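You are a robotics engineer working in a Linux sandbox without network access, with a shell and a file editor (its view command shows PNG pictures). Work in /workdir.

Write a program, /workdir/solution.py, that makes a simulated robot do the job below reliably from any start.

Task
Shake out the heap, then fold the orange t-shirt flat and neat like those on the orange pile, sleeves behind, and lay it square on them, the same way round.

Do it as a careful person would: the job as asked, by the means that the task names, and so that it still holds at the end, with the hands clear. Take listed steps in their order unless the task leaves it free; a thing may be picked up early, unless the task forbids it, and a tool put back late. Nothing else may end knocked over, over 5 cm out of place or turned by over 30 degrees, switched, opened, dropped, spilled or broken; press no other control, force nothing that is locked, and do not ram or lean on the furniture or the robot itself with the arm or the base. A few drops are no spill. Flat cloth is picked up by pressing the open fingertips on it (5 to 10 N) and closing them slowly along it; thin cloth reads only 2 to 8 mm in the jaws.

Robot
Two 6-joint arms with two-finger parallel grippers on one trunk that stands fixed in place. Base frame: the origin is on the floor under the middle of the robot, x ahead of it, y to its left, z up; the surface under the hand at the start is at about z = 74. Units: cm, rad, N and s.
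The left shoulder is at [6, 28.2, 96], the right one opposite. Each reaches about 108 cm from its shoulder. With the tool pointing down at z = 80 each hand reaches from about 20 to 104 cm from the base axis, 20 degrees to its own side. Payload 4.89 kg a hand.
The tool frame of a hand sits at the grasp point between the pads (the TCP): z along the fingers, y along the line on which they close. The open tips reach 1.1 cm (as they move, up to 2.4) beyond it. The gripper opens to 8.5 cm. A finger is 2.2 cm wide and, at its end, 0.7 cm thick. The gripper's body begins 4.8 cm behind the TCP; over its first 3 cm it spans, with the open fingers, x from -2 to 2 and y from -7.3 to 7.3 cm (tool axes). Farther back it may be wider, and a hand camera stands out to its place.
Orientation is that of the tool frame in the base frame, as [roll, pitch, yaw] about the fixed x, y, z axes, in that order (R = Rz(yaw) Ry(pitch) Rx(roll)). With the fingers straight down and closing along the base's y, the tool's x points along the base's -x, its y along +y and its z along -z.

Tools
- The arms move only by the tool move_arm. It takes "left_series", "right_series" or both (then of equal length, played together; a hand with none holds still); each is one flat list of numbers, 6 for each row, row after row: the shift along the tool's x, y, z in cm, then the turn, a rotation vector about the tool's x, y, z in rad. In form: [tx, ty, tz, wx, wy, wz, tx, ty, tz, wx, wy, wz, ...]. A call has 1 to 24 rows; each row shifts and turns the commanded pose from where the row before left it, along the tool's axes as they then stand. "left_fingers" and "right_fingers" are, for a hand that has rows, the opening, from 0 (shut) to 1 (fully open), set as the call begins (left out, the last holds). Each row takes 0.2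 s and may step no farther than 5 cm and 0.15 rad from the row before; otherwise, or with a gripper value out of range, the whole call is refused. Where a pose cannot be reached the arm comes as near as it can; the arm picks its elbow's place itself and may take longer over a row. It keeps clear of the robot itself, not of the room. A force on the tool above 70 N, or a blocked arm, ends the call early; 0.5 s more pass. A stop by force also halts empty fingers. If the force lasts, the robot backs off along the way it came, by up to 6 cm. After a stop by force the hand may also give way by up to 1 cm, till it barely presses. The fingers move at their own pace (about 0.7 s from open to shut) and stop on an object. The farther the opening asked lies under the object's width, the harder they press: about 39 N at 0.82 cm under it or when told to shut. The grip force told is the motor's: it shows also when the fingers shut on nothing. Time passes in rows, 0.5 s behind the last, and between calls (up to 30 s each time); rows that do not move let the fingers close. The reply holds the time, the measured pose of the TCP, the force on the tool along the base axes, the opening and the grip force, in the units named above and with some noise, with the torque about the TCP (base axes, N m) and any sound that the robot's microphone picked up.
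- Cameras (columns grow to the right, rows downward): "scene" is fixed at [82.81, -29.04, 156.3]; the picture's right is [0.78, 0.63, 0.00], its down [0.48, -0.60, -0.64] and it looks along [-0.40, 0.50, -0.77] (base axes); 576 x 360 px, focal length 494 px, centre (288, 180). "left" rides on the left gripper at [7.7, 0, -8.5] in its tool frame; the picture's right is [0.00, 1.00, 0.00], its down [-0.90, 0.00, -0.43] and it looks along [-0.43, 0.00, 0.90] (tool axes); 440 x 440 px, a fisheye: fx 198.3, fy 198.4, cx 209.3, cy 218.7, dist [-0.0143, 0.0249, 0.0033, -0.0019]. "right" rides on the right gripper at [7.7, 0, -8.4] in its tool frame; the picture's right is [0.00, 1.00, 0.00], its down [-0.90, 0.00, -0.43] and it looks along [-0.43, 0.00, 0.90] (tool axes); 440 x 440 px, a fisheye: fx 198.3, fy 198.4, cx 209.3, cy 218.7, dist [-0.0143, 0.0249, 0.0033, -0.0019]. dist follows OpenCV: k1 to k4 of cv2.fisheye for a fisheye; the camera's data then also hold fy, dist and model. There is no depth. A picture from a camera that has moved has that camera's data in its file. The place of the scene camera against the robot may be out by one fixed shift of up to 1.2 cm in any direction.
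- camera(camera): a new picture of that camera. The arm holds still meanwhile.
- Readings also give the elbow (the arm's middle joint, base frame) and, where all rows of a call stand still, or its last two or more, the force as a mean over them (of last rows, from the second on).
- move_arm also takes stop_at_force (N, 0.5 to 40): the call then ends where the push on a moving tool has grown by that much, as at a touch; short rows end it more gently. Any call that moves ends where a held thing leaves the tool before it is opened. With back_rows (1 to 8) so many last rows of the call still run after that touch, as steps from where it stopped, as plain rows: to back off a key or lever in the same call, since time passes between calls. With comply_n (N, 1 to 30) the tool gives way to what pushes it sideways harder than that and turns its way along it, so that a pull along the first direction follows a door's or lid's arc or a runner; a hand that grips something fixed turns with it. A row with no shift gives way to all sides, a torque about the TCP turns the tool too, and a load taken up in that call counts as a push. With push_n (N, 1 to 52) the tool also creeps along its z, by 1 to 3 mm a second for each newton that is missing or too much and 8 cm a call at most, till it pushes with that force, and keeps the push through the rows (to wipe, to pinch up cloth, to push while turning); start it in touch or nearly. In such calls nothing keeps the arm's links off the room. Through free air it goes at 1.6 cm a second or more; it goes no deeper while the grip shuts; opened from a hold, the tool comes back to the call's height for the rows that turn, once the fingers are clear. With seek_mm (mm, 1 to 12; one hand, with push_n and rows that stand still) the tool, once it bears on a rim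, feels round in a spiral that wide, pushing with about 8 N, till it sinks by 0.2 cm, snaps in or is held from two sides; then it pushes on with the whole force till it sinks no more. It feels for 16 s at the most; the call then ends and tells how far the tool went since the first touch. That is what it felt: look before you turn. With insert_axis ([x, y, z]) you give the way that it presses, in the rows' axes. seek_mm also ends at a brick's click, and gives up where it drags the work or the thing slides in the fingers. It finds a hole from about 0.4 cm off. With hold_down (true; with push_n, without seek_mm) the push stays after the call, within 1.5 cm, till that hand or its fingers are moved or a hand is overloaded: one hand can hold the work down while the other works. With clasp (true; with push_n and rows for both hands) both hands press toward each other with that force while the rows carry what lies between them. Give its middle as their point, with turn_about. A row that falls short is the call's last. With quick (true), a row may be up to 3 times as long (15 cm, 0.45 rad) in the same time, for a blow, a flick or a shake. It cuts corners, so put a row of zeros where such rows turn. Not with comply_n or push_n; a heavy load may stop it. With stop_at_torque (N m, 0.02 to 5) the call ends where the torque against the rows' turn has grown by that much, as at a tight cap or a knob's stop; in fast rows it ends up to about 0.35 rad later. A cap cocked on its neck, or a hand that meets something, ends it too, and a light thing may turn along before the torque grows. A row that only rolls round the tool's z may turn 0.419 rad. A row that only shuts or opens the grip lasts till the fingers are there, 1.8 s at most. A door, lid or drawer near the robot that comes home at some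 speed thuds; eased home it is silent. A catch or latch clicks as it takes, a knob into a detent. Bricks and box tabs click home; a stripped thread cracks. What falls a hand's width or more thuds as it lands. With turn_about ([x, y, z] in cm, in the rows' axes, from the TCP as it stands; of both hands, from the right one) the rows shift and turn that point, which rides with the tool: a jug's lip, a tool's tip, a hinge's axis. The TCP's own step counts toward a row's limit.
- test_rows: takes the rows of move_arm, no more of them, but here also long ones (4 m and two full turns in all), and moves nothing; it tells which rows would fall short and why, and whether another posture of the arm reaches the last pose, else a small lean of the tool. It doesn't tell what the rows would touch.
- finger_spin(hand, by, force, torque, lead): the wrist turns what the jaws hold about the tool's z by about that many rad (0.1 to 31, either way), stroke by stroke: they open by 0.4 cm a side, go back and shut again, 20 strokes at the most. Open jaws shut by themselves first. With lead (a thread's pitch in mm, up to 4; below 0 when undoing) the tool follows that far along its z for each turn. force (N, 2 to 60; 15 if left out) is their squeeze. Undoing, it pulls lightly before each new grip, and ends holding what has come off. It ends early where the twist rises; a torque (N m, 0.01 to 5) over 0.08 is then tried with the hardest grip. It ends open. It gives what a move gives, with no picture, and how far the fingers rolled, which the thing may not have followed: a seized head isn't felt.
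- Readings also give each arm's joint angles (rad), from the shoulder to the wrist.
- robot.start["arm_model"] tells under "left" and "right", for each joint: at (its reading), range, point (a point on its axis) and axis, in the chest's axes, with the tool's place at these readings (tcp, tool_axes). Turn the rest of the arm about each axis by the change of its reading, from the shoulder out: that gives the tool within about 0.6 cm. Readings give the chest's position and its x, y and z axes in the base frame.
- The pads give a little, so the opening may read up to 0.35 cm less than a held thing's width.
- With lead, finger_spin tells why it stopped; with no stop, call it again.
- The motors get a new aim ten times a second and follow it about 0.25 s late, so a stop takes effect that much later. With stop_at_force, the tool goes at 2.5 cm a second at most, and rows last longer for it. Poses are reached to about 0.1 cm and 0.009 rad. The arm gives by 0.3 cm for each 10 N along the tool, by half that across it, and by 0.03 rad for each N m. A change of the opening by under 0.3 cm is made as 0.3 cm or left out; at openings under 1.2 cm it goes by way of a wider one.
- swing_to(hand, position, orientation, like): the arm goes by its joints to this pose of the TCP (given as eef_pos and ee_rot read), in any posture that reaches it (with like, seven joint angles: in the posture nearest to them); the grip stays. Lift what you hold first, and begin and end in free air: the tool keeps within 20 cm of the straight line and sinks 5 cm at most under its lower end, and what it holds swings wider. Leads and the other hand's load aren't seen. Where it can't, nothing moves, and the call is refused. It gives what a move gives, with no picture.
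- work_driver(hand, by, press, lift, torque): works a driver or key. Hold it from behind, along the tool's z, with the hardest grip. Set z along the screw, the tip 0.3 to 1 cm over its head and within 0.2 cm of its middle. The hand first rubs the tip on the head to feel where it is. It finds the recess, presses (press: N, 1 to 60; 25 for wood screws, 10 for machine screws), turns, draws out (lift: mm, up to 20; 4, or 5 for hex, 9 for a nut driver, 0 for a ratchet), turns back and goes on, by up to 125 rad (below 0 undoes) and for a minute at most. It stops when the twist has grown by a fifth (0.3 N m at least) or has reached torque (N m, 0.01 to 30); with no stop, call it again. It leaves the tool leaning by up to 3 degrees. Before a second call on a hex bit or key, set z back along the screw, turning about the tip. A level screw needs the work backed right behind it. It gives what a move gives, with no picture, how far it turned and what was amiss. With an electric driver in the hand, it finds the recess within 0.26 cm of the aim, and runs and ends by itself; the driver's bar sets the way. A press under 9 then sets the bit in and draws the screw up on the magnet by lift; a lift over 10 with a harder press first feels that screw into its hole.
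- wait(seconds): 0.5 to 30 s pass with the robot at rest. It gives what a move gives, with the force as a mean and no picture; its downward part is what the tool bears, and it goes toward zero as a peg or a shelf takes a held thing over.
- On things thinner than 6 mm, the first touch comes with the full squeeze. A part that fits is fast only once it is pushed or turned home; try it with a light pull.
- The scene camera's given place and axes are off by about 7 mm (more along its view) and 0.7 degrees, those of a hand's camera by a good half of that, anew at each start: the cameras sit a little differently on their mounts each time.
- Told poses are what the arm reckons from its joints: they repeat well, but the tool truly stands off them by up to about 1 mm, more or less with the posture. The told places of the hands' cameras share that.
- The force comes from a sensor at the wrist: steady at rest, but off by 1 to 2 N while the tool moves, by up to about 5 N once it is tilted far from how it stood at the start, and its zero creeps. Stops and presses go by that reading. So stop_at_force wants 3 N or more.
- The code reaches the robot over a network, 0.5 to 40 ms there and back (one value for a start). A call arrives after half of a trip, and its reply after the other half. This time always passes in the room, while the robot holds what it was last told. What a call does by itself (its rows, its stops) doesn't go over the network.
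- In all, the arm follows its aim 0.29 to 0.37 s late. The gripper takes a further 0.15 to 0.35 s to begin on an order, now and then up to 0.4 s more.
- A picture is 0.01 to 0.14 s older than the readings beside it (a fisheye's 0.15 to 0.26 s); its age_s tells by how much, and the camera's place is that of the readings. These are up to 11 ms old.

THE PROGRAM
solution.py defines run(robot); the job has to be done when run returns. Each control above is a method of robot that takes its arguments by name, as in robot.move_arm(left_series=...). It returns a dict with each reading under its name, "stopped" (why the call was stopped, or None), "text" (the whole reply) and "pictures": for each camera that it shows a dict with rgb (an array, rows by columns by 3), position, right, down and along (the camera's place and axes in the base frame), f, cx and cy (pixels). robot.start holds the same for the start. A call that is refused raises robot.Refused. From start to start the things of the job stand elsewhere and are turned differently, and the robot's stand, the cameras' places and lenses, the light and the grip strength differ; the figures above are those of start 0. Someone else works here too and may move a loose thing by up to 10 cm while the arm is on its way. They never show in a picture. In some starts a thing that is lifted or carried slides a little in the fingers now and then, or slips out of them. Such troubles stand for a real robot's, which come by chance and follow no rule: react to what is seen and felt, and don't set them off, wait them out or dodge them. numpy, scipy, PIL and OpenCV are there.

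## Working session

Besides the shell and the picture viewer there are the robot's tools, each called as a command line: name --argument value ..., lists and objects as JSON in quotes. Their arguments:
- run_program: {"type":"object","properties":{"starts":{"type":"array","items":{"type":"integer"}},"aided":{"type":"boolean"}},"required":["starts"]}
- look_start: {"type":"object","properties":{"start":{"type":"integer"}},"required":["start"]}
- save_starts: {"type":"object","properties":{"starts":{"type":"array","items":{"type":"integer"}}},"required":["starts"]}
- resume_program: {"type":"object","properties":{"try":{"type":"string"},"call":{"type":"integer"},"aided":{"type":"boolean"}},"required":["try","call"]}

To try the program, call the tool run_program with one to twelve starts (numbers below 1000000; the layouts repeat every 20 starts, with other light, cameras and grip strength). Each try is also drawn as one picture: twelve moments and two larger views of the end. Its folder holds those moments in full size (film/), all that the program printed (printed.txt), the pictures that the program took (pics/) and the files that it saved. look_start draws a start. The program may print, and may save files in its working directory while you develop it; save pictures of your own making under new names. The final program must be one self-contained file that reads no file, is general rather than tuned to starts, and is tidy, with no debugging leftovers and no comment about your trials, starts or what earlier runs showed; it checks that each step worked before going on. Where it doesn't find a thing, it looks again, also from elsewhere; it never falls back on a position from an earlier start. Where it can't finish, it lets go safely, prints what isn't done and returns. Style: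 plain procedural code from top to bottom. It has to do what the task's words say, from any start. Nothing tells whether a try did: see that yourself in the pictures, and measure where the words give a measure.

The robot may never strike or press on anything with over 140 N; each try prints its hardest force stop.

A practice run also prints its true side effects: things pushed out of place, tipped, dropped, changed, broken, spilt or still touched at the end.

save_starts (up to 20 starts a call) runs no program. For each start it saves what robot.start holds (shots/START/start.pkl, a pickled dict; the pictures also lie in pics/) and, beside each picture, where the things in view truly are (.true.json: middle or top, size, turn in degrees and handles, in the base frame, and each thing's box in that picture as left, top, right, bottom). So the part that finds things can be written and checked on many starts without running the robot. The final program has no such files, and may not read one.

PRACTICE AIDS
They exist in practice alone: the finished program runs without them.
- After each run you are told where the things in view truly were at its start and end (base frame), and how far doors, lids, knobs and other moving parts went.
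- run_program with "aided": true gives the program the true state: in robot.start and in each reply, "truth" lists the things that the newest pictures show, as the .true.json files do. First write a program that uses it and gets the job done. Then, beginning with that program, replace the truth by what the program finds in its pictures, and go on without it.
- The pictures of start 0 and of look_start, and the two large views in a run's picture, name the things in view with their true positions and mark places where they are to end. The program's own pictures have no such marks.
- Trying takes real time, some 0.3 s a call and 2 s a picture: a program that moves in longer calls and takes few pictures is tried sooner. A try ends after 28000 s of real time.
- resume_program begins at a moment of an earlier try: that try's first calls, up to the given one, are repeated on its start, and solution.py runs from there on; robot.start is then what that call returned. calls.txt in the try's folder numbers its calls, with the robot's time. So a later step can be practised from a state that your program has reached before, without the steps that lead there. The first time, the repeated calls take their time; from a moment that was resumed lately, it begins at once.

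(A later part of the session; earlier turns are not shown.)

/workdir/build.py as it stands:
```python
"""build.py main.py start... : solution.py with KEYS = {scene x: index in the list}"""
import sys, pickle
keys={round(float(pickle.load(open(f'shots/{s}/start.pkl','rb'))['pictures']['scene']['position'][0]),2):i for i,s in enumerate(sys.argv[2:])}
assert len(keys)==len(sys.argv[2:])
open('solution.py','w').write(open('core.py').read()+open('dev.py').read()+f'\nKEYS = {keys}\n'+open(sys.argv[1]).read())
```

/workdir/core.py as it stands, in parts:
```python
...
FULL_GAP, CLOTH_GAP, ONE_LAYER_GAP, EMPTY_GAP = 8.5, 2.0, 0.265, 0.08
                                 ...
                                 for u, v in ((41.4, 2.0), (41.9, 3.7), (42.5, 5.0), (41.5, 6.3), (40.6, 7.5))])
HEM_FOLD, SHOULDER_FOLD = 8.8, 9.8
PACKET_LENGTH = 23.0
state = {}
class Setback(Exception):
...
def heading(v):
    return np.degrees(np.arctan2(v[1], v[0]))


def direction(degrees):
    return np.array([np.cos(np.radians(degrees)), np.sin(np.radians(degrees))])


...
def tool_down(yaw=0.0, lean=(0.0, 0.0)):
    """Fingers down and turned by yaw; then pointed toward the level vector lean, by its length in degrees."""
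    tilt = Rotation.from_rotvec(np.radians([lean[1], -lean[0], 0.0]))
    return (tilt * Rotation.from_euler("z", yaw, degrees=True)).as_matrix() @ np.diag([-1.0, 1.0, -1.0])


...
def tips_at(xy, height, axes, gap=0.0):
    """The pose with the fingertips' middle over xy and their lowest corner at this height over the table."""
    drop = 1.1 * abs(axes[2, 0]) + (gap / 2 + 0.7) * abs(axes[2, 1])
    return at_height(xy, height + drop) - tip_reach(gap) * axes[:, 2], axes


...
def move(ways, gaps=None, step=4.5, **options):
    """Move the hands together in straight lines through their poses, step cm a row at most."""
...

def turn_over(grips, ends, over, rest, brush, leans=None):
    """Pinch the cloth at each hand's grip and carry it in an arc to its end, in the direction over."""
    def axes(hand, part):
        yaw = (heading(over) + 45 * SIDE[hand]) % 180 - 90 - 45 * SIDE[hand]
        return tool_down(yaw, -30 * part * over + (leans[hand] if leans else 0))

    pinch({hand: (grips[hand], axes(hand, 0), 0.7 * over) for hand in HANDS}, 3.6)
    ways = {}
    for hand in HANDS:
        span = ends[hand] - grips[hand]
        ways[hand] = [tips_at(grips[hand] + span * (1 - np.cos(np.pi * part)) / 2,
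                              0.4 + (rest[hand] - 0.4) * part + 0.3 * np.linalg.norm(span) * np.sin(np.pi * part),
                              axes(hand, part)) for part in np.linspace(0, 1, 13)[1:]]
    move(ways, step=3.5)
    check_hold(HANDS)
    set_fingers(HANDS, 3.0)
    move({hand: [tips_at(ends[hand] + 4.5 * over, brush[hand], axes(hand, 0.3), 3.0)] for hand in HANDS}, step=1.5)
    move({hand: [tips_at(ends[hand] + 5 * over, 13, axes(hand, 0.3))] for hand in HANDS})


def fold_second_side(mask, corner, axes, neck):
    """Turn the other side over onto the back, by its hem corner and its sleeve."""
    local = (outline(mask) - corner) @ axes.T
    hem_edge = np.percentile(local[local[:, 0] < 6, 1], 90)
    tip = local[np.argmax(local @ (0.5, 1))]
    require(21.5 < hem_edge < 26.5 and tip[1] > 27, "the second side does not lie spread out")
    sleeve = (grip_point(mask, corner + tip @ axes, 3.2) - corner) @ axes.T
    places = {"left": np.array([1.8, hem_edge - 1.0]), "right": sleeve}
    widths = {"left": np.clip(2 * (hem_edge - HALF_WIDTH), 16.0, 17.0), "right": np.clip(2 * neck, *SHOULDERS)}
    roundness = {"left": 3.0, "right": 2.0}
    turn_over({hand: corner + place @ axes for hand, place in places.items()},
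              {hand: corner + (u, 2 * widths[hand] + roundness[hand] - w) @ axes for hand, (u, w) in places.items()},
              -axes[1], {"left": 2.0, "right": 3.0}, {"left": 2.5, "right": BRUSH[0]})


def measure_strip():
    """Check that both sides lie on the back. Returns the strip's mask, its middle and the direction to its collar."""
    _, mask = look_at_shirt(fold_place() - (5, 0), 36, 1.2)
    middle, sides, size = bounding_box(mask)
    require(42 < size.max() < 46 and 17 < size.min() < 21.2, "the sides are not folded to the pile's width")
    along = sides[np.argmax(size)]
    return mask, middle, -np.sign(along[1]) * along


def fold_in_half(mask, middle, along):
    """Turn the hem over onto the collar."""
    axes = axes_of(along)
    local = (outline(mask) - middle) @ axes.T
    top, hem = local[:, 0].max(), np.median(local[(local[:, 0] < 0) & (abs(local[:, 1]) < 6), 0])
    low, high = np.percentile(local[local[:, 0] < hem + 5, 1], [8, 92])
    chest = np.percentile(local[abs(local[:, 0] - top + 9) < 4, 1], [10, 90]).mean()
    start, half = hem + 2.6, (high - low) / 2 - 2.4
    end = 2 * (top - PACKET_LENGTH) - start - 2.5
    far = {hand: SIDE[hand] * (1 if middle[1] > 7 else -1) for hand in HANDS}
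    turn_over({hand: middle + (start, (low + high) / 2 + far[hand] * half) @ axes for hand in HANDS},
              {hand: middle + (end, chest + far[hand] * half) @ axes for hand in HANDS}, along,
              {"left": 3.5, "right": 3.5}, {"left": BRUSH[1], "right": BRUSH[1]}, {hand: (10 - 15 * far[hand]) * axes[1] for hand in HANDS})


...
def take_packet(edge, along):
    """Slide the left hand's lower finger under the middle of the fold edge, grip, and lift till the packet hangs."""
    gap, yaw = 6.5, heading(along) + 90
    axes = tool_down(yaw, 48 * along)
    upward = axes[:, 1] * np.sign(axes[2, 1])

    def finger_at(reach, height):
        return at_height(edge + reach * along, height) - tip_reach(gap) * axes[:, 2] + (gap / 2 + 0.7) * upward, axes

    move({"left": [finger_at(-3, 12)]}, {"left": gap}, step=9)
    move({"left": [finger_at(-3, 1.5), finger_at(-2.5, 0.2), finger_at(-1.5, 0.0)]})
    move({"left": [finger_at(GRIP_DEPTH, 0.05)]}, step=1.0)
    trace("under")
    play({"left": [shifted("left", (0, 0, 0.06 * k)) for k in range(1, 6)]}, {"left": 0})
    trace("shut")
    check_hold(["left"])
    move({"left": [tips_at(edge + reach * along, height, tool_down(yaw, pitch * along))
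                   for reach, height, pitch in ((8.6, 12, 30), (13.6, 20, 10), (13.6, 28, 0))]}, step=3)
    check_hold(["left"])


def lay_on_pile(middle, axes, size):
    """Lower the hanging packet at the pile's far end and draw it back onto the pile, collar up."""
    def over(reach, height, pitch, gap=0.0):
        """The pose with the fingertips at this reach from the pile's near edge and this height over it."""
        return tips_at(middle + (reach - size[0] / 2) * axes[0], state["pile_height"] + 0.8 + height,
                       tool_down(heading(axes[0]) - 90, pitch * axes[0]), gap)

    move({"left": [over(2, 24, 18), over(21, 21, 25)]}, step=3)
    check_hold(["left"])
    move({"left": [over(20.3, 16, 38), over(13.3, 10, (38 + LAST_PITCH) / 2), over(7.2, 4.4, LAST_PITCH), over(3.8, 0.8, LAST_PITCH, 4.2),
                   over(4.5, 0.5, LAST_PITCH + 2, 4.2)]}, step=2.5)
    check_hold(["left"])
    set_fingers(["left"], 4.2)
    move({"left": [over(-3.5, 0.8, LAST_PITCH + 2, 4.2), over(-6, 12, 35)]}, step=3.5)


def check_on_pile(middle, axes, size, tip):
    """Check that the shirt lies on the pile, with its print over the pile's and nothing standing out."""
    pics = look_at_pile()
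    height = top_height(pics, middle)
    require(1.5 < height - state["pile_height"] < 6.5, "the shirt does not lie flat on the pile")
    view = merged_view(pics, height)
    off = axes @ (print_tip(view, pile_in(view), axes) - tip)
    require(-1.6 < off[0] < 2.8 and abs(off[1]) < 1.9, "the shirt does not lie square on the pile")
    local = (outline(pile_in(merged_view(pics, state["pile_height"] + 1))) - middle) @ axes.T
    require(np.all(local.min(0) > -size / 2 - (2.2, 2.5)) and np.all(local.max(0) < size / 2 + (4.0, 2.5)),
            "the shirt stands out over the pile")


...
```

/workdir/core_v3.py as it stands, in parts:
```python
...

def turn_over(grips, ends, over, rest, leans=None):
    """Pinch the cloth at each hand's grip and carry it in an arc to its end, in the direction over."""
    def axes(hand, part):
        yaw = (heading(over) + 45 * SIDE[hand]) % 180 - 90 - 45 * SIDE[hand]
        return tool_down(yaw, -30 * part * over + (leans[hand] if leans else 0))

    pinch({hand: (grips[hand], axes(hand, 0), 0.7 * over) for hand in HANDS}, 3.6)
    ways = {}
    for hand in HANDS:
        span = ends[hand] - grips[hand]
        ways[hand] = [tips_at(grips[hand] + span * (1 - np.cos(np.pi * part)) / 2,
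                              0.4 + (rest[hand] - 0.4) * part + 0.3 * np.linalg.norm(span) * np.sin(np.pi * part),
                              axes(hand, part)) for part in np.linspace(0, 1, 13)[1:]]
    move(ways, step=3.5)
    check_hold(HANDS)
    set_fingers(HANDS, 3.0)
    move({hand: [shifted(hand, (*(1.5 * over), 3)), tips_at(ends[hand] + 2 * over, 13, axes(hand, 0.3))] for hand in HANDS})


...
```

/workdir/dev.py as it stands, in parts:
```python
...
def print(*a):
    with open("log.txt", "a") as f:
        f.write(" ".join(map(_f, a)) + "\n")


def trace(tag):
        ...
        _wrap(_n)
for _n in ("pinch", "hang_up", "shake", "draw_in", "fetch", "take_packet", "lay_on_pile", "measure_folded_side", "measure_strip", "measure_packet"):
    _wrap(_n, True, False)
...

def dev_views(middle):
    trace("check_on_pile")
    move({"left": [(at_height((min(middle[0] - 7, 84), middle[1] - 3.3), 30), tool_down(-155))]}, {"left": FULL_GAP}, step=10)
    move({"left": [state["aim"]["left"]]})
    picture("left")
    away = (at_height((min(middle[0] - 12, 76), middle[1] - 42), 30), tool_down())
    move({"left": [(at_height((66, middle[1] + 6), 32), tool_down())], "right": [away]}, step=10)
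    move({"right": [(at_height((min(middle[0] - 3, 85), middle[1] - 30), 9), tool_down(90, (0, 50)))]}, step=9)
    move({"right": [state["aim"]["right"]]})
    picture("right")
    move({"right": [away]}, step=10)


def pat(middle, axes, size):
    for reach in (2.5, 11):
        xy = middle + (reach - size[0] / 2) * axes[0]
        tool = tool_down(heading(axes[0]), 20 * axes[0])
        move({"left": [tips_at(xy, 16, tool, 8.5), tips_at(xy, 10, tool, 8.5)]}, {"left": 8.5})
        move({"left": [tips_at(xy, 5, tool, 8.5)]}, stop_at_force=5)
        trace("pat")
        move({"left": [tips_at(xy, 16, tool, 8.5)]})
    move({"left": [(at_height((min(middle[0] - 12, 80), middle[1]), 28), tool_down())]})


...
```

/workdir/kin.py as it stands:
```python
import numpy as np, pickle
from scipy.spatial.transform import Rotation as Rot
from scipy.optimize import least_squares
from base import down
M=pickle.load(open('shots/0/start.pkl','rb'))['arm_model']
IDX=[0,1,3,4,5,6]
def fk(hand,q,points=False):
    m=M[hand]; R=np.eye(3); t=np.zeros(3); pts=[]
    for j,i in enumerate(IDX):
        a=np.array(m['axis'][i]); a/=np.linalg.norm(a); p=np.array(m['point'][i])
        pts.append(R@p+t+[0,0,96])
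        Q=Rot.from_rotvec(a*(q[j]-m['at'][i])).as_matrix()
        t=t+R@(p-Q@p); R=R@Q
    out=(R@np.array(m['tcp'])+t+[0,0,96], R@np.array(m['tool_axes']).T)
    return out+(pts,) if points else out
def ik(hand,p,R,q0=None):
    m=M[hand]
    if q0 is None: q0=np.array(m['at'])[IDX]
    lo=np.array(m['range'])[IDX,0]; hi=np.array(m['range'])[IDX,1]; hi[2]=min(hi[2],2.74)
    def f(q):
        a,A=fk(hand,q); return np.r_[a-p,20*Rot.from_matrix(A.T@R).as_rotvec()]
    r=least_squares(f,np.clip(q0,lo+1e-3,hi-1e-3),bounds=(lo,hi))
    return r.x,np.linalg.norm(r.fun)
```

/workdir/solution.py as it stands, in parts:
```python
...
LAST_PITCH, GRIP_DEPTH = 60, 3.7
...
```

```bash
cd /workdir && grep -v "^TRUTH" runs/027_start19/log.txt | cut -c1-220; grep -A1 "measure_packet t" runs/026_start19/log.txt | cut -c1-200; sed -i 's/tops=\[float(x)-74 for n in (.measure_strip.,.measure_packet.) for x in re.findall(n+r. t=.\*\\n.\*top (\[\\d.\]+).,log)\[-1:\]\]/tops=[float((re.findall(n+r" t=.*\\n.*top ([\\d.]+)",log) or [74])[-1])-74 for n in ("measure_strip","measure_packet")]/' fin.py && python3 fin.py runs/026_start19 runs/027_start19
```

```text
shirt_in -> ({}, mask396)
  shirt_in t=126.3 call 4 l [57.53, 12.02, 105.92] F[-0.4, 0.5, -0.1] gap 8.48 r [57.54, -13.85, 105.98] F[-0.8, -0.4, 0.2] gap 8.48
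       [[50.2, -6.4, 76.8], [53.9, -6.8, 77.6], [47.8, 0.8, 75.2], [52.7, -4.2, 74.8]] neck [50.5, -10.0, 74.4] open 0.29 top 80.20
fit_outline -> ([49.04 11.63 -1.56 9.44], 0.18)
  check measure_packet True length=22.21 extent=9.79
  measure_packet t=126.3 call 4 l [57.53, 12.02, 105.92] F[-0.4, 0.5, -0.1] gap 8.48 r [57.54, -13.85, 105.98] F[-0.8, -0.4, 0.2] gap 8.48
       [[50.2, -6.4, 76.8], [53.9, -6.8, 77.6], [47.8, 0.8, 75.2], [52.7, -4.2, 74.8]] neck [50.5, -10.0, 74.4] open 0.29 top 80.20
packet ([49.04 11.63], [0.01 -1.00])
top_height -> 3.00
  check measure_pile True height=3.00 size=[21.55 18.34]
print_tip -> [82.30 47.07]
measure_pile -> ([83.93 47.09], [0.99 0.12 -0.12 0.99], [21.55 18.34], [82.30 47.07])
  under t=138.1 call 13 l [49.08, 6.54, 78.21] F[1.1, -0.4, -1.9] gap 6.47 r [50.03, -32.94, 114.06] F[-0.3, -0.3, -0.7] gap 8.48
       [[50.2, -6.5, 76.8], [54.0, -6.9, 77.5], [47.8, 0.7, 75.2], [52.7, -4.2, 74.8]] neck [50.5, -10.0, 74.4] open 0.27 top 80.20
  shut t=141.7 call 14 l [49.09, 6.6, 78.39] F[1.2, -0.8, -2.6] gap 0.76 r [50.04, -32.94, 114.05] F[-0.4, -0.2, -0.6] gap 8.48
       [[50.2, -6.9, 76.6], [53.9, -6.9, 77.6], [47.8, 0.4, 75.3], [52.7, -4.4, 74.8]] neck [50.5, -10.2, 74.4] open 0.26 top 80.10
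  take_packet t=144.5 call 15 l [49.29, -1.99, 104.39] F[0.5, 0.3, -0.5] gap 0.73 r [50.06, -32.93, 114.05] F[-0.8, 0.0, -0.8] gap 8.48
       [[50.6, -2.7, 89.2], [52.7, -2.7, 88.9], [48.0, -2.7, 96.9], [53.0, -0.2, 91.4]] neck [50.1, 1.1, 85.0] open 0.11 top 106.30
  lay_on_pile t=157.8 call 20 l [65.8, 44.99, 92.14] F[2.9, 0.0, 1.7] gap 4.20 r [50.07, -32.9, 114.07] F[0.0, -0.5, -0.8] gap 8.48
       [[89.8, 47.2, 80.0], [90.1, 45.3, 81.6], [82.4, 48.6, 80.1], [88.6, 43.3, 82.2]] neck [94.6, 46.1, 80.4] open 0.25 top 83.00
top_height -> 7.00
  check check_on_pile True size=[21.55 18.34] tip=[82.30 47.07] height=7.00
print_tip -> [83.91 48.36]
  check check_on_pile True size=[21.55 18.34] tip=[82.30 47.07] height=7.00 off=[1.75 1.09]
  check check_on_pile True size=[21.55 18.34] tip=[82.30 47.07] height=7.00 off=[1.75 1.09] [-11.41 -10.31] [12.59 10.35]
PILE [83.93 47.09] [0.99 0.12] [21.55 18.34] 3.00
  check_on_pile t=164.5 call 26 l [76.84, 54.16, 104.9] F[1.7, -0.5, 0.9] gap 8.51 r [50.0, -32.86, 114.07] F[-0.9, -0.7, 1.0] gap 8.48
       [[89.8, 47.2, 80.0], [90.1, 45.3, 81.6], [82.4, 48.6, 80.1], [88.6, 43.3, 82.2]] neck [94.6, 46.1, 80.4] open 0.25 top 83.00
  pat t=180.7 call 36 l [75.17, 46.1, 80.48] F[2.4, -0.4, 5.3] gap 8.51 r [71.88, 5.27, 103.97] F[-0.7, -0.1, -0.4] gap 8.48
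       [[89.7, 47.2, 80.0], [90.1, 45.3, 81.6], [82.4, 48.6, 80.1], [88.6, 43.3, 82.2]] neck [94.6, 46.0, 80.4] open 0.25 top 83.00
  pat t=185.9 call 39 l [83.65, 47.12, 80.41] F[1.0, -0.5, 5.3] gap 8.51 r [71.86, 5.28, 103.98] F[-0.4, -0.3, -0.6] gap 8.48
       [[89.6, 47.2, 79.8], [89.7, 44.6, 81.4], [82.4, 48.7, 79.5], [88.3, 43.0, 81.1]] neck [94.2, 45.3, 79.9] open 0.26 top 82.20
  check_on_pile t=189.4 call 41 l [71.82, 47.09, 101.9] F[0.4, -0.5, 0.7] gap 8.51 r [71.87, 5.28, 103.98] F[-0.1, -0.5, -0.7] gap 8.48
       [[89.7, 47.2, 79.9], [90.0, 44.8, 81.5], [82.4, 48.7, 79.9], [88.6, 43.2, 81.8]] neck [94.3, 45.7, 80.0] open 0.26 top 82.70
  measure_packet t=126.3 call 72 l [57.55, 11.99, 105.79] F[-0.3, -0.2, 0.3] gap 8.48 r [57.48, -14.02, 105.74] F[-0.2, -0.3, -0.3] gap 8.48
       [[50.2, -6.4, 76.8], [53.9, -6.8, 77.6], [47.8, 0.8, 75.2], [52.7, -4.2, 74.8]] neck [50.5, -10.0, 74.4] open 0.29 top 80.20
start19  strip 3.9 pk 6.2 meas [-0.1  0.6] | top 5.2 u 2.6 1.3 v 2.1 0.8 neck 11.2 2.2 | top 5.1 u 2.5 1.1 v 2.1 0.8 neck 11.2 2.2
start19  strip 0.0 pk 6.2 meas [-0.4  0.4] | top 4.8 u 1.2 -0.9 v 0.7 0.0 neck 10.1 -1.7 | top 4.5 u 0.5 -0.8 v 0.7 -0.0 neck 9.7 -2.0
```

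View /workdir/viz/z.png

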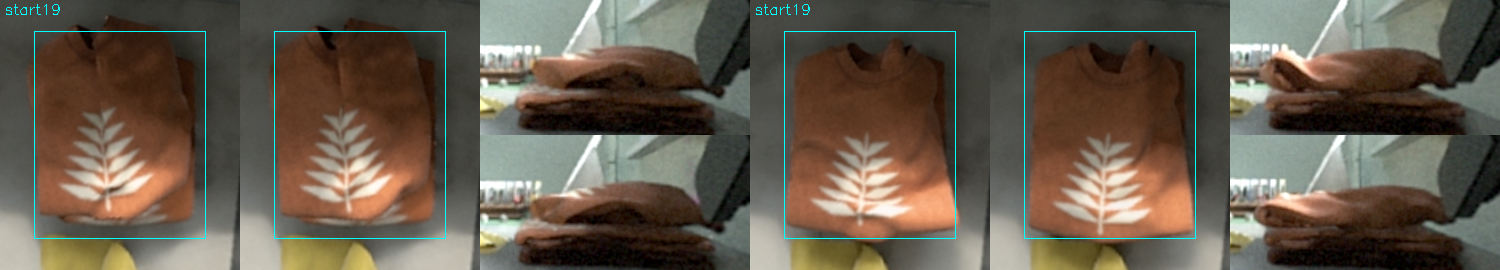

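```bash
cd /workdir && python3 - <<'E'
s=open('core.py').read()
def rep(a,b):
    global s
    assert s.count(a)==1,(a,s.count(a))
    s=s.replace(a,b)
rep('    trace("under")\n','')
rep('    trace("shut")\n','')
rep('HEM_FOLD, SHOULDER_FOLD = 8.8, 9.8','HEM_FOLD, SHOULDER_FOLD = 8.8, 10.3')
rep('np.clip(2 * neck, *SHOULDERS)','np.clip(2 * neck, 18.7, 19.5)')
rep('def turn_over(grips, ends, over, rest, brush, leans=None):','def turn_over(grips, ends, over, rest, leans=None):')
rep('brush[hand], axes(hand, 0.3), 3.0)','rest[hand], axes(hand, 0.3), 3.0)')
rep('-axes[1], {"left": 2.0, "right": 3.0}, {"left": 2.5, "right": BRUSH[0]})','-axes[1], {"left": 2.2, "right": 3.0})')
rep('{"left": 3.5, "right": 3.5}, {"left": BRUSH[1], "right": BRUSH[1]}, {hand','{"left": 3.4, "right": 3.4}, {hand')
rep('17 < size.min() < 21.2','17 < size.min() < 21.6')
rep('''    move({"left": [over(20.3, 16, 38), over(13.3, 10, (38 + LAST_PITCH) / 2), over(7.2, 4.4, LAST_PITCH), over(3.8, 0.8, LAST_PITCH, 4.2),
                   over(4.5, 0.5, LAST_PITCH + 2, 4.2)]}, step=2.5)''','''    move({"left": [over(20.3, 16, 38), over(13.3, 10, 49), over(7.2, 4.4, 60), over(3.8, 0.8, 60, 4.2),
                   over(4.5, 0.5, 62, 4.2)]}, step=2.5)''')
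rep('''over(-3.5, 0.8, LAST_PITCH + 2, 4.2), over(-6, 12, 35)]}, step=3.5)
''','''over(-3.5, 0.8, 62, 4.2), over(-6, 12, 35)]}, step=3.5)


def pat_flat(middle, axes, size):
    """Press the shirt on the pile lightly with the open fingertips, from its fold toward its collar."""
    tool = tool_down(heading(axes[0]), 20 * axes[0])
    for reach in PATS:
        above, near, down = (tips_at(middle + (reach - size[0] / 2) * axes[0], state["pile_height"] + height, tool, FULL_GAP)
                             for height in (12, 6.5, 1.5))
        move({"left": [above, near]}, {"left": FULL_GAP})
        move({"left": [down]}, stop_at_force=PAT_FORCE)
        move({"left": [above]})
''')
rep('''            lay_on_pile(middle, axes, size)
''','''            lay_on_pile(middle, axes, size)
            pat_flat(middle, axes, size)
''')
open('core.py','w').write(s)
d=open('dev.py').read()
a=d.index('def pat(middle'); b=d.index('def check_on_pile')
d=d[:a]+d[b:]
d=d.replace('''            dev_views(middle)
            pat(middle, axes, size)
            dev_views(middle)
''','''            dev_views(middle)
''')
d=d.replace('"take_packet", "lay_on_pile", ','"take_packet", "lay_on_pile", "pat_flat", ')
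open('dev.py','w').write(d)
E
cat > m8.py <<'E'
VARIANTS = [[dict(GRIP_DEPTH=3.6), dict(GRIP_DEPTH=4.4)], [dict(PAT_FORCE=5), dict(PAT_FORCE=5), dict(PAT_FORCE=10), dict(PAT_FORCE=10)]]
TIME_LIMIT, PATS = 380.0, (2.5, 9, 15.5)
E
cat t7.py | head -30; python3 build.py m8.py 24 25 27 29 30 32 33 35 37 20 34 38 && python3 -c "import ast;ast.parse(open('solution.py').read())"; sed -n 1,40p kin.py | grep -n "^def"
```

```text
import solution as S, numpy as np, glob, os, sys
from mock import Mock
d='runs/022_start0/pics/'
pics=[d+'%03d_left.png'%n for n in (3,6,30,47,66,80,94,99,103,129,132,129,132,3,6,30,47)]+[d+'%03d_right.png'%n for n in (4,31,48,67,81,95,4,31,48)]
if os.path.exists('log.txt'): os.remove('log.txt')
S.SIDE_VIEW=False; S.TIME_LIMIT=430; S.MOST_SETBACKS=2
r=Mock(pics,16); S.run(r)
os.system('grep -v "^  [a-z_]* t=" log.txt | cut -c1-170; rm log.txt')
7:def fk(hand,q,points=False):
16:def ik(hand,p,R,q0=None):
```

```bash
cd /workdir && cat kin.py | sed -n 1,30p; python3 - <<'E'
import json,glob,numpy as np,core as C
from kin import ik
for s in range(20):
    T=json.load(open(glob.glob(f'shots/{s}/pics/*scene.true.json')[0]))
    T=T if isinstance(T,list) else T.get('things',T)
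    P=[t for t in T if t['name'].startswith('folded') and t['centre'][2]>76]
    if not P: print(s,'none'); continue
    c=np.array(P[0]['centre'][:2]); a=C.direction(P[0]['yaw']+90)
    out=[]
    for lean in (20,28):
        tool=C.tool_down(C.heading(a),lean*a)
        for h in (16,5.5):
            p,R=C.tips_at(c+5*a,h,tool,8.5)
            r=ik('left',p,R); out.append(r[1] if isinstance(r,tuple) else r)
    print(s,c,round(C.heading(a)),np.round(out,2))
E
```

```text
import numpy as np, pickle
from scipy.spatial.transform import Rotation as Rot
from scipy.optimize import least_squares
from base import down
M=pickle.load(open('shots/0/start.pkl','rb'))['arm_model']
IDX=[0,1,3,4,5,6]
def fk(hand,q,points=False):
    m=M[hand]; R=np.eye(3); t=np.zeros(3); pts=[]
    for j,i in enumerate(IDX):
        a=np.array(m['axis'][i]); a/=np.linalg.norm(a); p=np.array(m['point'][i])
        pts.append(R@p+t+[0,0,96])
        Q=Rot.from_rotvec(a*(q[j]-m['at'][i])).as_matrix()
        t=t+R@(p-Q@p); R=R@Q
    out=(R@np.array(m['tcp'])+t+[0,0,96], R@np.array(m['tool_axes']).T)
    return out+(pts,) if points else out
def ik(hand,p,R,q0=None):
    m=M[hand]
    if q0 is None: q0=np.array(m['at'])[IDX]
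    lo=np.array(m['range'])[IDX,0]; hi=np.array(m['range'])[IDX,1]; hi[2]=min(hi[2],2.74)
    def f(q):
        a,A=fk(hand,q); return np.r_[a-p,20*Rot.from_matrix(A.T@R).as_rotvec()]
    r=least_squares(f,np.clip(q0,lo+1e-3,hi-1e-3),bounds=(lo,hi))
    return r.x,np.linalg.norm(r.fun)
0 [85.9 42.6] 0 [0. 0. 0. 0.]
1 none
2 none
3 none
4 none
5 [84.  36.2] 9 [0. 0. 0. 0.]
6 [85.2 38.3] 0 [0. 0. 0. 0.]
7 [91.7 44.3] 5 [0. 0. 0. 0.]
8 [84.  48.8] 7 [0. 0. 0. 0.]
9 [93.3 43.9] 10 [0. 0. 0. 0.]
10 none
11 [88.5 40.4] 1 [0. 0. 0. 0.]
12 [87.9 48.3] 4 [0. 0. 0. 0.]
13 none
14 [89.6 36.8] -12 [0. 0. 0. 0.]
15 [83.8 47.8] 5 [0. 0. 0. 0.]
16 none
17 [85.4 45.4] 3 [0. 0. 0. 0.]
18 [82.7 49.6] 4 [0. 0. 0. 0.]
19 [84.4 46.7] 6 [0. 0. 0. 0.]
```

run_program --starts '[24,25,27,29,30,32,33,35,37,20,34,38]' --aided true

```text
start 24: the program ran to its end; ended at 413 s after 237 calls; force stops 0; side effects: none; picture: runs/028_start24/film.png
truly, at the start (base frame, cm): orange t-shirt middle [59.1, -4.5, 77.6], its own corners (two of the hem, then the upper outer ends) [[65.3, -4.2, 74.4], [59.5, -4.8, 74.3], [55.8, 4.8, 74.3], [63.5, -11.5, 74.3]], the middle of its top edge [50.8, -3.1, 74.2], 19% lying open; clamp board middle [63.5, -38.5, 76.9], turned -90.0 degrees; yellow napkin middle [62.4, 40.8, 76.1], its own corners [[58.3, 46.2, 74.0], [54.5, 34.9, 75.0], [60.0, 33.0, 74.1], [74.3, 51.1, 74.1]], 26% lying open; blue clamp bar middle [79.7, -38.5, 74.7], turned -90.0 degrees; black knob nut middle [68.0, -57.7, 74.8], turned 90.0 degrees; folded orange t-shirt middle [88.5, 39.2, 77.1], turned -93.0 degrees; black knob nut middle [74.5, -57.7, 74.8], turned 90.0 degrees; round blue block middle [60.0, -58.5, 74.8], turned 90.0 degrees; folded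 orange t-shirt middle [89.5, 39.2, 75.0], turned -96.0 degrees; shallow wooden tray middle [96.1, -41.5, 76.2], turned -93.0 degrees
truly, at the end (base frame, cm): orange t-shirt middle [62.5, 5.4, 74.8], its own corners (two of the hem, then the upper outer ends) [[56.1, -18.9, 74.4], [77.3, -6.9, 75.0], [79.5, 23.5, 75.9], [37.6, 4.2, 74.6]], the middle of its top edge [55.9, 21.9, 74.4], 84% lying open

start 25: the program ran to its end; ended at 445 s after 255 calls; force stops 0; side effects: none; picture: runs/028_start25/film.png
truly, at the start (base frame, cm): orange t-shirt middle [54.1, -9.5, 77.6], its own corners (two of the hem, then the upper outer ends) [[60.3, -9.2, 74.4], [54.5, -9.8, 74.3], [50.8, -0.2, 74.3], [58.5, -16.5, 74.3]], the middle of its top edge [45.8, -8.1, 74.2], 19% lying open; clamp board middle [58.5, -43.5, 76.9], turned -90.0 degrees; blue clamp bar middle [74.7, -43.5, 74.7], turned -90.0 degrees; black knob nut middle [63.0, -62.7, 74.8], turned 90.0 degrees; round blue block middle [55.0, -63.5, 74.8], turned 90.0 degrees; yellow napkin middle [57.4, 35.8, 76.1], its own corners [[53.3, 41.2, 74.0], [49.5, 29.9, 75.0], [55.0, 28.0, 74.1], [69.3, 46.1, 74.1]], 26% lying open; black knob nut middle [69.5, -62.7, 74.8], turned 90.0 degrees
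truly, at the end (base frame, cm): orange t-shirt middle [82.2, 36.3, 79.6], its own corners (two of the hem, then the upper outer ends) [[90.2, 39.3, 79.6], [90.5, 36.5, 80.2], [82.9, 40.7, 79.1], [87.3, 32.6, 79.9]], the middle of its top edge [93.8, 38.3, 79.6], 26% lying open; yellow napkin middle [57.4, 35.8, 76.0], its own corners [[53.2, 41.2, 74.1], [49.5, 29.9, 75.0], [55.0, 28.0, 74.1], [69.3, 46.1, 74.1]], 26% lying open; folded orange t-shirt middle [84.7, 37.1, 77.1], turned -73.0 degrees; folded orange t-shirt middle [84.9, 37.3, 75.0], turned -83.0 degrees; cream bead middle [62.0, 72.0, 74.9], turned 90.0 degrees; cream bead middle [57.0, 72.0, 74.9], turned 90.0 degrees; cream bead middle [52.0, 72.0, 74.9], turned 90.0 degrees

start 27: the program ran to its end; ended at 424 s after 239 calls; force stops 0; side effects: none; picture: runs/028_start27/film.png
truly, at the start (base frame, cm): orange t-shirt middle [59.1, 0.5, 77.6], its own corners (two of the hem, then the upper outer ends) [[65.2, 0.7, 74.4], [59.5, 0.2, 74.3], [55.8, 9.8, 74.3], [63.5, -6.6, 74.3]], the middle of its top edge [50.8, 1.9, 74.2], 19% lying open; clamp board middle [63.5, -33.5, 76.9], turned -90.0 degrees; yellow napkin middle [62.4, 45.8, 76.1], its own corners [[58.3, 51.2, 74.0], [54.5, 39.9, 75.0], [60.0, 38.0, 74.1], [74.3, 56.1, 74.1]], 26% lying open; blue clamp bar middle [79.7, -33.5, 74.7], turned -90.0 degrees; round blue block middle [60.0, -53.5, 74.8], turned 90.0 degrees; black knob nut middle [68.0, -52.7, 74.8], turned 90.0 degrees; black knob nut middle [74.5, -52.7, 74.8], turned 90.0 degrees
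truly, at the end (base frame, cm): orange t-shirt middle [88.0, 43.5, 79.4], its own corners (two of the hem, then the upper outer ends) [[97.5, 44.7, 78.9], [97.3, 42.4, 79.1], [87.3, 47.2, 79.0], [92.5, 38.1, 79.7]], the middle of its top edge [99.3, 44.0, 78.3], 26% lying open; yellow napkin middle [62.4, 45.8, 76.1], its own corners [[58.3, 51.2, 74.0], [54.5, 39.8, 75.0], [60.0, 38.0, 74.1], [74.3, 56.1, 74.1]], 26% lying open; folded orange t-shirt middle [91.5, 44.3, 77.1], turned -85.0 degrees; folded orange t-shirt middle [92.8, 45.1, 75.0], turned -88.0 degrees; cream bead middle [67.0, 82.0, 74.9], turned 90.0 degrees

start 29: the program ran to its end; ended at 195 s after 117 calls; force stops 0; side effects: none; picture: runs/028_start29/film.png
truly, at the start (base frame, cm): orange t-shirt middle [64.8, 1.5, 77.6], its own corners (two of the hem, then the upper outer ends) [[58.8, 1.3, 74.4], [64.5, 1.8, 74.3], [68.2, -7.8, 74.3], [60.5, 8.6, 74.3]], the middle of its top edge [73.2, 0.1, 74.4], 19% lying open; clamp board middle [68.5, -33.5, 76.9], turned -90.0 degrees; blue clamp bar middle [84.7, -33.5, 74.7], turned -90.0 degrees; black knob nut middle [73.0, -52.7, 74.8], turned 90.0 degrees; round blue block middle [65.0, -53.5, 74.8], turned 90.0 degrees; black knob nut middle [79.5, -52.7, 74.8], turned 90.0 degrees; shallow wooden tray middle [99.4, -36.4, 76.2], turned -92.0 degrees
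truly, at the end (base frame, cm): orange t-shirt middle [89.8, 43.7, 79.5], its own corners (two of the hem, then the upper outer ends) [[98.6, 45.3, 79.5], [99.3, 40.5, 78.4], [88.5, 44.6, 79.0], [95.3, 39.6, 80.3]], the middle of its top edge [101.0, 45.8, 78.3], 27% lying open; yellow napkin middle [67.4, 45.8, 76.1], its own corners [[63.3, 51.2, 74.0], [59.5, 39.8, 75.0], [65.0, 38.0, 74.1], [79.3, 56.1, 74.1]], 26% lying open; folded orange t-shirt middle [93.3, 43.9, 77.1], turned -80.0 degrees; folded orange t-shirt middle [94.4, 45.1, 75.0], turned -83.0 degrees; corner post middle [50.0, 82.6, 80.8], turned -90.0 degrees; cream bead middle [67.0, 82.0, 74.9], turned 90.0 degrees; cream bead middle [62.0, 82.0, 74.9], turned 90.0 degrees

start 30: the program ran to its end; ended at 212 s after 133 calls; force stops 0; side effects: none; picture: runs/028_start30/film.png
truly, at the start (base frame, cm): orange t-shirt middle [54.1, 0.5, 77.6], its own corners (two of the hem, then the upper outer ends) [[60.2, 0.7, 74.4], [54.5, 0.2, 74.3], [50.8, 9.8, 74.3], [58.5, -6.6, 74.3]], the middle of its top edge [45.8, 1.9, 74.2], 19% lying open; clamp board middle [58.5, -33.5, 76.9], turned -90.0 degrees; blue clamp bar middle [74.7, -33.5, 74.7], turned -90.0 degrees; yellow napkin middle [57.4, 45.8, 76.1], its own corners [[53.3, 51.2, 74.0], [49.5, 39.9, 75.0], [55.0, 38.0, 74.1], [69.3, 56.1, 74.1]], 26% lying open; shallow wooden tray middle [89.9, -32.3, 76.2], turned -86.0 degrees
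truly, at the end (base frame, cm): orange t-shirt middle [82.9, 47.4, 79.8], its own corners (two of the hem, then the upper outer ends) [[92.2, 47.1, 79.6], [89.9, 44.7, 78.9], [83.1, 48.9, 80.0], [85.4, 41.7, 80.1]], the middle of its top edge [92.4, 44.4, 78.3], 25% lying open; yellow napkin middle [57.4, 45.8, 76.1], its own corners [[53.3, 51.2, 74.0], [49.5, 39.9, 75.0], [55.0, 38.0, 74.1], [69.3, 56.1, 74.1]], 26% lying open; folded orange t-shirt middle [84.8, 47.0, 77.1], turned -98.0 degrees; folded orange t-shirt middle [85.8, 46.7, 75.0], turned -100.0 degrees; cream bead middle [62.0, 82.0, 74.9], turned 90.0 degrees; cream bead middle [57.0, 82.0, 74.9], turned 90.0 degrees; cream bead middle [52.0, 82.0, 74.9], turned 90.0 degrees

start 32: the program ran to its end; ended at 193 s after 114 calls; force stops 0; side effects: none; picture: runs/028_start32/film.png
truly, at the start (base frame, cm): orange t-shirt middle [59.8, 6.5, 77.6], its own corners (two of the hem, then the upper outer ends) [[53.8, 6.3, 74.4], [59.5, 6.9, 74.3], [63.2, -2.8, 74.3], [55.5, 13.6, 74.3]], the middle of its top edge [68.2, 5.1, 74.4], 19% lying open; yellow napkin middle [62.4, 50.8, 76.1], its own corners [[58.3, 56.2, 74.0], [54.5, 44.9, 75.0], [60.0, 43.0, 74.1], [74.3, 61.1, 74.1]], 26% lying open; clamp board middle [63.5, -28.5, 76.9], turned -90.0 degrees; folded orange t-shirt middle [87.9, 48.3, 77.1], turned -86.0 degrees
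truly, at the end (base frame, cm): orange t-shirt middle [88.1, 48.7, 80.0], its own corners (two of the hem, then the upper outer ends) [[97.3, 50.2, 78.5], [96.4, 46.3, 79.1], [85.4, 49.2, 80.6], [92.0, 44.9, 81.4]], the middle of its top edge [99.6, 48.1, 80.7], 25% lying open; yellow napkin middle [62.4, 50.8, 76.1], its own corners [[58.3, 56.2, 74.0], [54.5, 44.9, 75.0], [60.0, 43.0, 74.1], [74.3, 61.1, 74.1]], 26% lying open; folded orange t-shirt middle [87.9, 48.3, 77.1], turned -86.0 degrees; folded orange t-shirt middle [89.1, 48.9, 75.0], turned -89.0 degrees

start 33: the program ran to its end; ended at 224 s after 134 calls; force stops 0; side effects: none; picture: runs/028_start33/film.png
truly, at the start (base frame, cm): orange t-shirt middle [54.1, 0.5, 77.6], its own corners (two of the hem, then the upper outer ends) [[60.2, 0.7, 74.4], [54.5, 0.2, 74.3], [50.8, 9.8, 74.3], [58.5, -6.6, 74.3]], the middle of its top edge [45.8, 1.9, 74.2], 19% lying open; clamp board middle [58.5, -33.5, 76.9], turned -90.0 degrees; yellow napkin middle [57.4, 45.8, 76.1], its own corners [[53.3, 51.2, 74.0], [49.5, 39.9, 75.0], [55.0, 38.0, 74.1], [69.3, 56.1, 74.1]], 26% lying open; blue clamp bar middle [74.7, -33.5, 74.7], turned -90.0 degrees; folded orange t-shirt middle [84.5, 46.9, 77.1], turned -82.0 degrees; folded orange t-shirt middle [85.6, 47.9, 75.0], turned -85.0 degrees
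truly, at the end (base frame, cm): orange t-shirt middle [82.1, 45.5, 79.6], its own corners (two of the hem, then the upper outer ends) [[91.6, 47.6, 78.3], [91.2, 42.6, 78.5], [81.3, 47.5, 79.0], [86.4, 41.2, 80.6]], the middle of its top edge [94.0, 45.9, 78.3], 27% lying open; yellow napkin middle [57.4, 45.8, 76.1], its own corners [[53.3, 51.2, 74.0], [49.5, 39.8, 75.0], [55.0, 38.0, 74.1], [69.3, 56.1, 74.1]], 26% lying open; folded orange t-shirt middle [84.4, 46.9, 77.1], turned -82.0 degrees; folded orange t-shirt middle [85.5, 47.9, 75.0], turned -85.0 degrees; cream bead middle [62.0, 82.0, 74.9], turned 90.0 degrees; cream bead middle [57.0, 82.0, 74.9], turned 90.0 degrees

start 35: the program ran to its end; ended at 245 s after 148 calls; force stops 0; side effects: none; picture: runs/028_start35/film.png
truly, at the start (base frame, cm): orange t-shirt middle [54.1, 5.5, 77.6], its own corners (two of the hem, then the upper outer ends) [[60.2, 5.7, 74.4], [54.5, 5.2, 74.3], [50.8, 14.8, 74.3], [58.5, -1.6, 74.3]], the middle of its top edge [45.8, 6.9, 74.2], 19% lying open; clamp board middle [58.5, -28.5, 76.9], turned -90.0 degrees; blue clamp bar middle [74.7, -28.5, 74.7], turned -90.0 degrees; yellow napkin middle [57.4, 50.8, 76.1], its own corners [[53.3, 56.2, 74.0], [49.5, 44.9, 75.0], [55.0, 43.0, 74.1], [69.3, 61.1, 74.1]], 26% lying open; round blue block middle [55.0, -48.5, 74.8], turned 90.0 degrees; black knob nut middle [63.0, -47.7, 74.8], turned 90.0 degrees
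truly, at the end (base frame, cm): orange t-shirt middle [48.6, 17.5, 74.9], its own corners (two of the hem, then the upper outer ends) [[46.1, 37.1, 75.1], [49.9, 39.5, 76.4], [46.1, 9.2, 76.6], [53.5, 5.2, 75.7]], the middle of its top edge [50.3, -2.0, 74.4], 51% lying open; yellow napkin middle [57.4, 50.8, 76.1], its own corners [[53.3, 56.2, 74.0], [49.5, 44.9, 75.0], [55.0, 43.0, 74.1], [69.3, 61.1, 74.1]], 26% lying open; folded orange t-shirt middle [84.9, 48.8, 77.1], turned -79.0 degrees; folded orange t-shirt middle [85.1, 48.7, 75.0], turned -87.0 degrees

start 37: the program ran to its end; ended at 234 s after 132 calls; force stops 0; side effects: none; picture: runs/028_start37/film.png
truly, at the start (base frame, cm): orange t-shirt middle [54.1, 0.5, 77.6], its own corners (two of the hem, then the upper outer ends) [[60.2, 0.7, 74.4], [54.5, 0.2, 74.3], [50.8, 9.8, 74.3], [58.5, -6.6, 74.3]], the middle of its top edge [45.8, 1.9, 74.2], 19% lying open; clamp board middle [58.5, -33.5, 76.9], turned -90.0 degrees; yellow napkin middle [57.4, 45.8, 76.1], its own corners [[53.3, 51.2, 74.0], [49.5, 39.9, 75.0], [55.0, 38.0, 74.1], [69.3, 56.1, 74.1]], 26% lying open; blue clamp bar middle [74.7, -33.5, 74.7], turned -90.0 degrees; folded orange t-shirt middle [85.4, 45.4, 77.1], turned -87.0 degrees
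truly, at the end (base frame, cm): orange t-shirt middle [79.8, 44.5, 79.6], its own corners (two of the hem, then the upper outer ends) [[89.6, 44.5, 79.2], [89.1, 42.1, 79.3], [80.1, 48.6, 79.0], [84.5, 39.6, 79.9]], the middle of its top edge [91.2, 44.3, 78.3], 25% lying open; yellow napkin middle [57.4, 45.8, 76.1], its own corners [[53.3, 51.2, 74.0], [49.5, 39.9, 75.0], [55.0, 38.0, 74.1], [69.3, 56.1, 74.1]], 26% lying open; folded orange t-shirt middle [83.3, 45.3, 77.1], turned -88.0 degrees; folded orange t-shirt middle [86.2, 45.9, 75.0], turned -90.0 degrees; cream bead middle [62.0, 82.0, 74.9], turned 90.0 degrees; cream bead middle [57.0, 82.0, 74.9], turned 90.0 degrees

start 20: the program ran to its end; ended at 204 s after 119 calls; force stops 0; side effects: none; picture: runs/028_start20/film.png
truly, at the start (base frame, cm): orange t-shirt middle [54.8, 1.5, 77.6], its own corners (two of the hem, then the upper outer ends) [[48.8, 1.3, 74.4], [54.5, 1.9, 74.3], [58.2, -7.8, 74.3], [50.5, 8.6, 74.3]], the middle of its top edge [63.2, 0.1, 74.4], 19% lying open; clamp board middle [58.5, -33.5, 76.9], turned -90.0 degrees; yellow napkin middle [57.4, 45.8, 76.1], its own corners [[53.3, 51.2, 74.0], [49.5, 39.9, 75.0], [55.0, 38.0, 74.1], [69.3, 56.1, 74.1]], 26% lying open; blue clamp bar middle [74.7, -33.5, 74.7], turned -90.0 degrees; black knob nut middle [63.0, -52.7, 74.8], turned 90.0 degrees; black knob nut middle [69.5, -52.7, 74.8], turned 90.0 degrees; round blue block middle [55.0, -53.5, 74.8], turned 90.0 degrees; shallow wooden tray middle [89.2, -34.4, 76.2], turned -94.0 degrees; folded orange t-shirt middle [85.9, 42.7, 77.1], turned -90.0 degrees; folded orange t-shirt middle [86.9, 42.9, 75.0], turned -93.0 degrees
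truly, at the end (base frame, cm): orange t-shirt middle [84.6, 43.0, 79.6], its own corners (two of the hem, then the upper outer ends) [[93.9, 43.4, 79.8], [94.1, 40.0, 80.3], [83.4, 43.1, 79.9], [88.7, 39.4, 80.5]], the middle of its top edge [96.4, 42.9, 79.1], 27% lying open; yellow napkin middle [57.4, 45.8, 76.1], its own corners [[53.3, 51.2, 74.0], [49.5, 39.9, 75.0], [55.0, 38.0, 74.1], [69.3, 56.1, 74.1]], 26% lying open; folded orange t-shirt middle [85.9, 42.7, 77.1], turned -90.0 degrees; folded orange t-shirt middle [86.9, 42.9, 75.0], turned -93.0 degrees; blue clamp bar middle [74.7, -33.5, 74.7], turned -90.0 degrees

start 34: the program ran to its end; ended at 253 s after 142 calls; force stops 0; side effects: none; picture: runs/028_start34/film.png
truly, at the start (base frame, cm): orange t-shirt middle [59.8, -8.5, 77.6], its own corners (two of the hem, then the upper outer ends) [[53.8, -8.7, 74.4], [59.5, -8.2, 74.3], [63.2, -17.8, 74.3], [55.5, -1.4, 74.3]], the middle of its top edge [68.2, -9.9, 74.4], 19% lying open; clamp board middle [63.5, -43.5, 76.9], turned -90.0 degrees; yellow napkin middle [62.4, 35.8, 76.1], its own corners [[58.3, 41.2, 74.0], [54.5, 29.9, 75.0], [60.0, 28.0, 74.1], [74.3, 46.1, 74.1]], 26% lying open
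truly, at the end (base frame, cm): orange t-shirt middle [87.2, 38.2, 79.7], its own corners (two of the hem, then the upper outer ends) [[95.5, 36.3, 79.7], [94.0, 33.7, 80.3], [89.0, 38.5, 79.7], [90.7, 32.9, 80.0]], the middle of its top edge [98.2, 34.9, 79.1], 27% lying open; yellow napkin middle [62.4, 35.8, 76.1], its own corners [[58.3, 41.2, 74.0], [54.5, 29.9, 75.0], [60.0, 28.0, 74.1], [74.3, 46.1, 74.1]], 26% lying open; folded orange t-shirt middle [88.8, 37.0, 77.1], turned -102.0 degrees; folded orange t-shirt middle [89.8, 36.9, 75.0], turned -105.0 degrees; cream bead middle [67.0, 72.0, 74.9], turned 90.0 degrees; cream bead middle [62.0, 72.0, 74.9], turned 90.0 degrees; cream bead middle [57.0, 72.0, 74.9], turned 90.0 degrees; corner post middle [45.0, 72.6, 80.8], turned -90.0 degrees; cream bead middle [52.0, 72.0, 74.9], turned 90.0 degrees

start 38: the program ran to its end; ended at 228 s after 133 calls; force stops 0; side effects: none; picture: runs/028_start38/film.png
truly, at the start (base frame, cm): orange t-shirt middle [54.1, 5.5, 77.6], its own corners (two of the hem, then the upper outer ends) [[60.2, 5.7, 74.4], [54.5, 5.2, 74.3], [50.8, 14.8, 74.3], [58.5, -1.6, 74.3]], the middle of its top edge [45.8, 6.9, 74.2], 19% lying open; yellow napkin middle [57.4, 50.8, 76.1], its own corners [[53.3, 56.2, 74.0], [49.5, 44.9, 75.0], [55.0, 43.0, 74.1], [69.3, 61.1, 74.1]], 26% lying open; folded orange t-shirt middle [82.7, 49.6, 77.1], turned -86.0 degrees; clamp board middle [58.5, -28.5, 76.9], turned -90.0 degrees; folded orange t-shirt middle [83.9, 50.3, 75.0], turned -89.0 degrees; blue clamp bar middle [74.7, -28.5, 74.7], turned -90.0 degrees; round blue block middle [55.0, -48.5, 74.8], turned 90.0 degrees; black knob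 nut middle [63.0, -47.7, 74.8], turned 90.0 degrees
truly, at the end (base frame, cm): orange t-shirt middle [79.8, 49.6, 79.5], its own corners (two of the hem, then the upper outer ends) [[87.9, 51.2, 78.8], [87.0, 46.3, 78.3], [80.2, 50.7, 79.6], [85.5, 45.5, 79.8]], the middle of its top edge [92.0, 49.7, 78.3], 29% lying open; yellow napkin middle [57.4, 50.8, 76.1], its own corners [[53.3, 56.2, 74.0], [49.5, 44.8, 75.0], [55.0, 42.6, 74.1], [69.3, 61.1, 74.1]], 26% lying open; folded orange t-shirt middle [81.9, 49.6, 77.1], turned -86.0 degrees; folded orange t-shirt middle [83.2, 50.2, 75.0], turned -89.0 degrees; cream bead middle [62.0, 87.0, 74.9], turned 90.0 degrees; cream bead middle [57.0, 87.0, 74.9], turned 90.0 degrees
```

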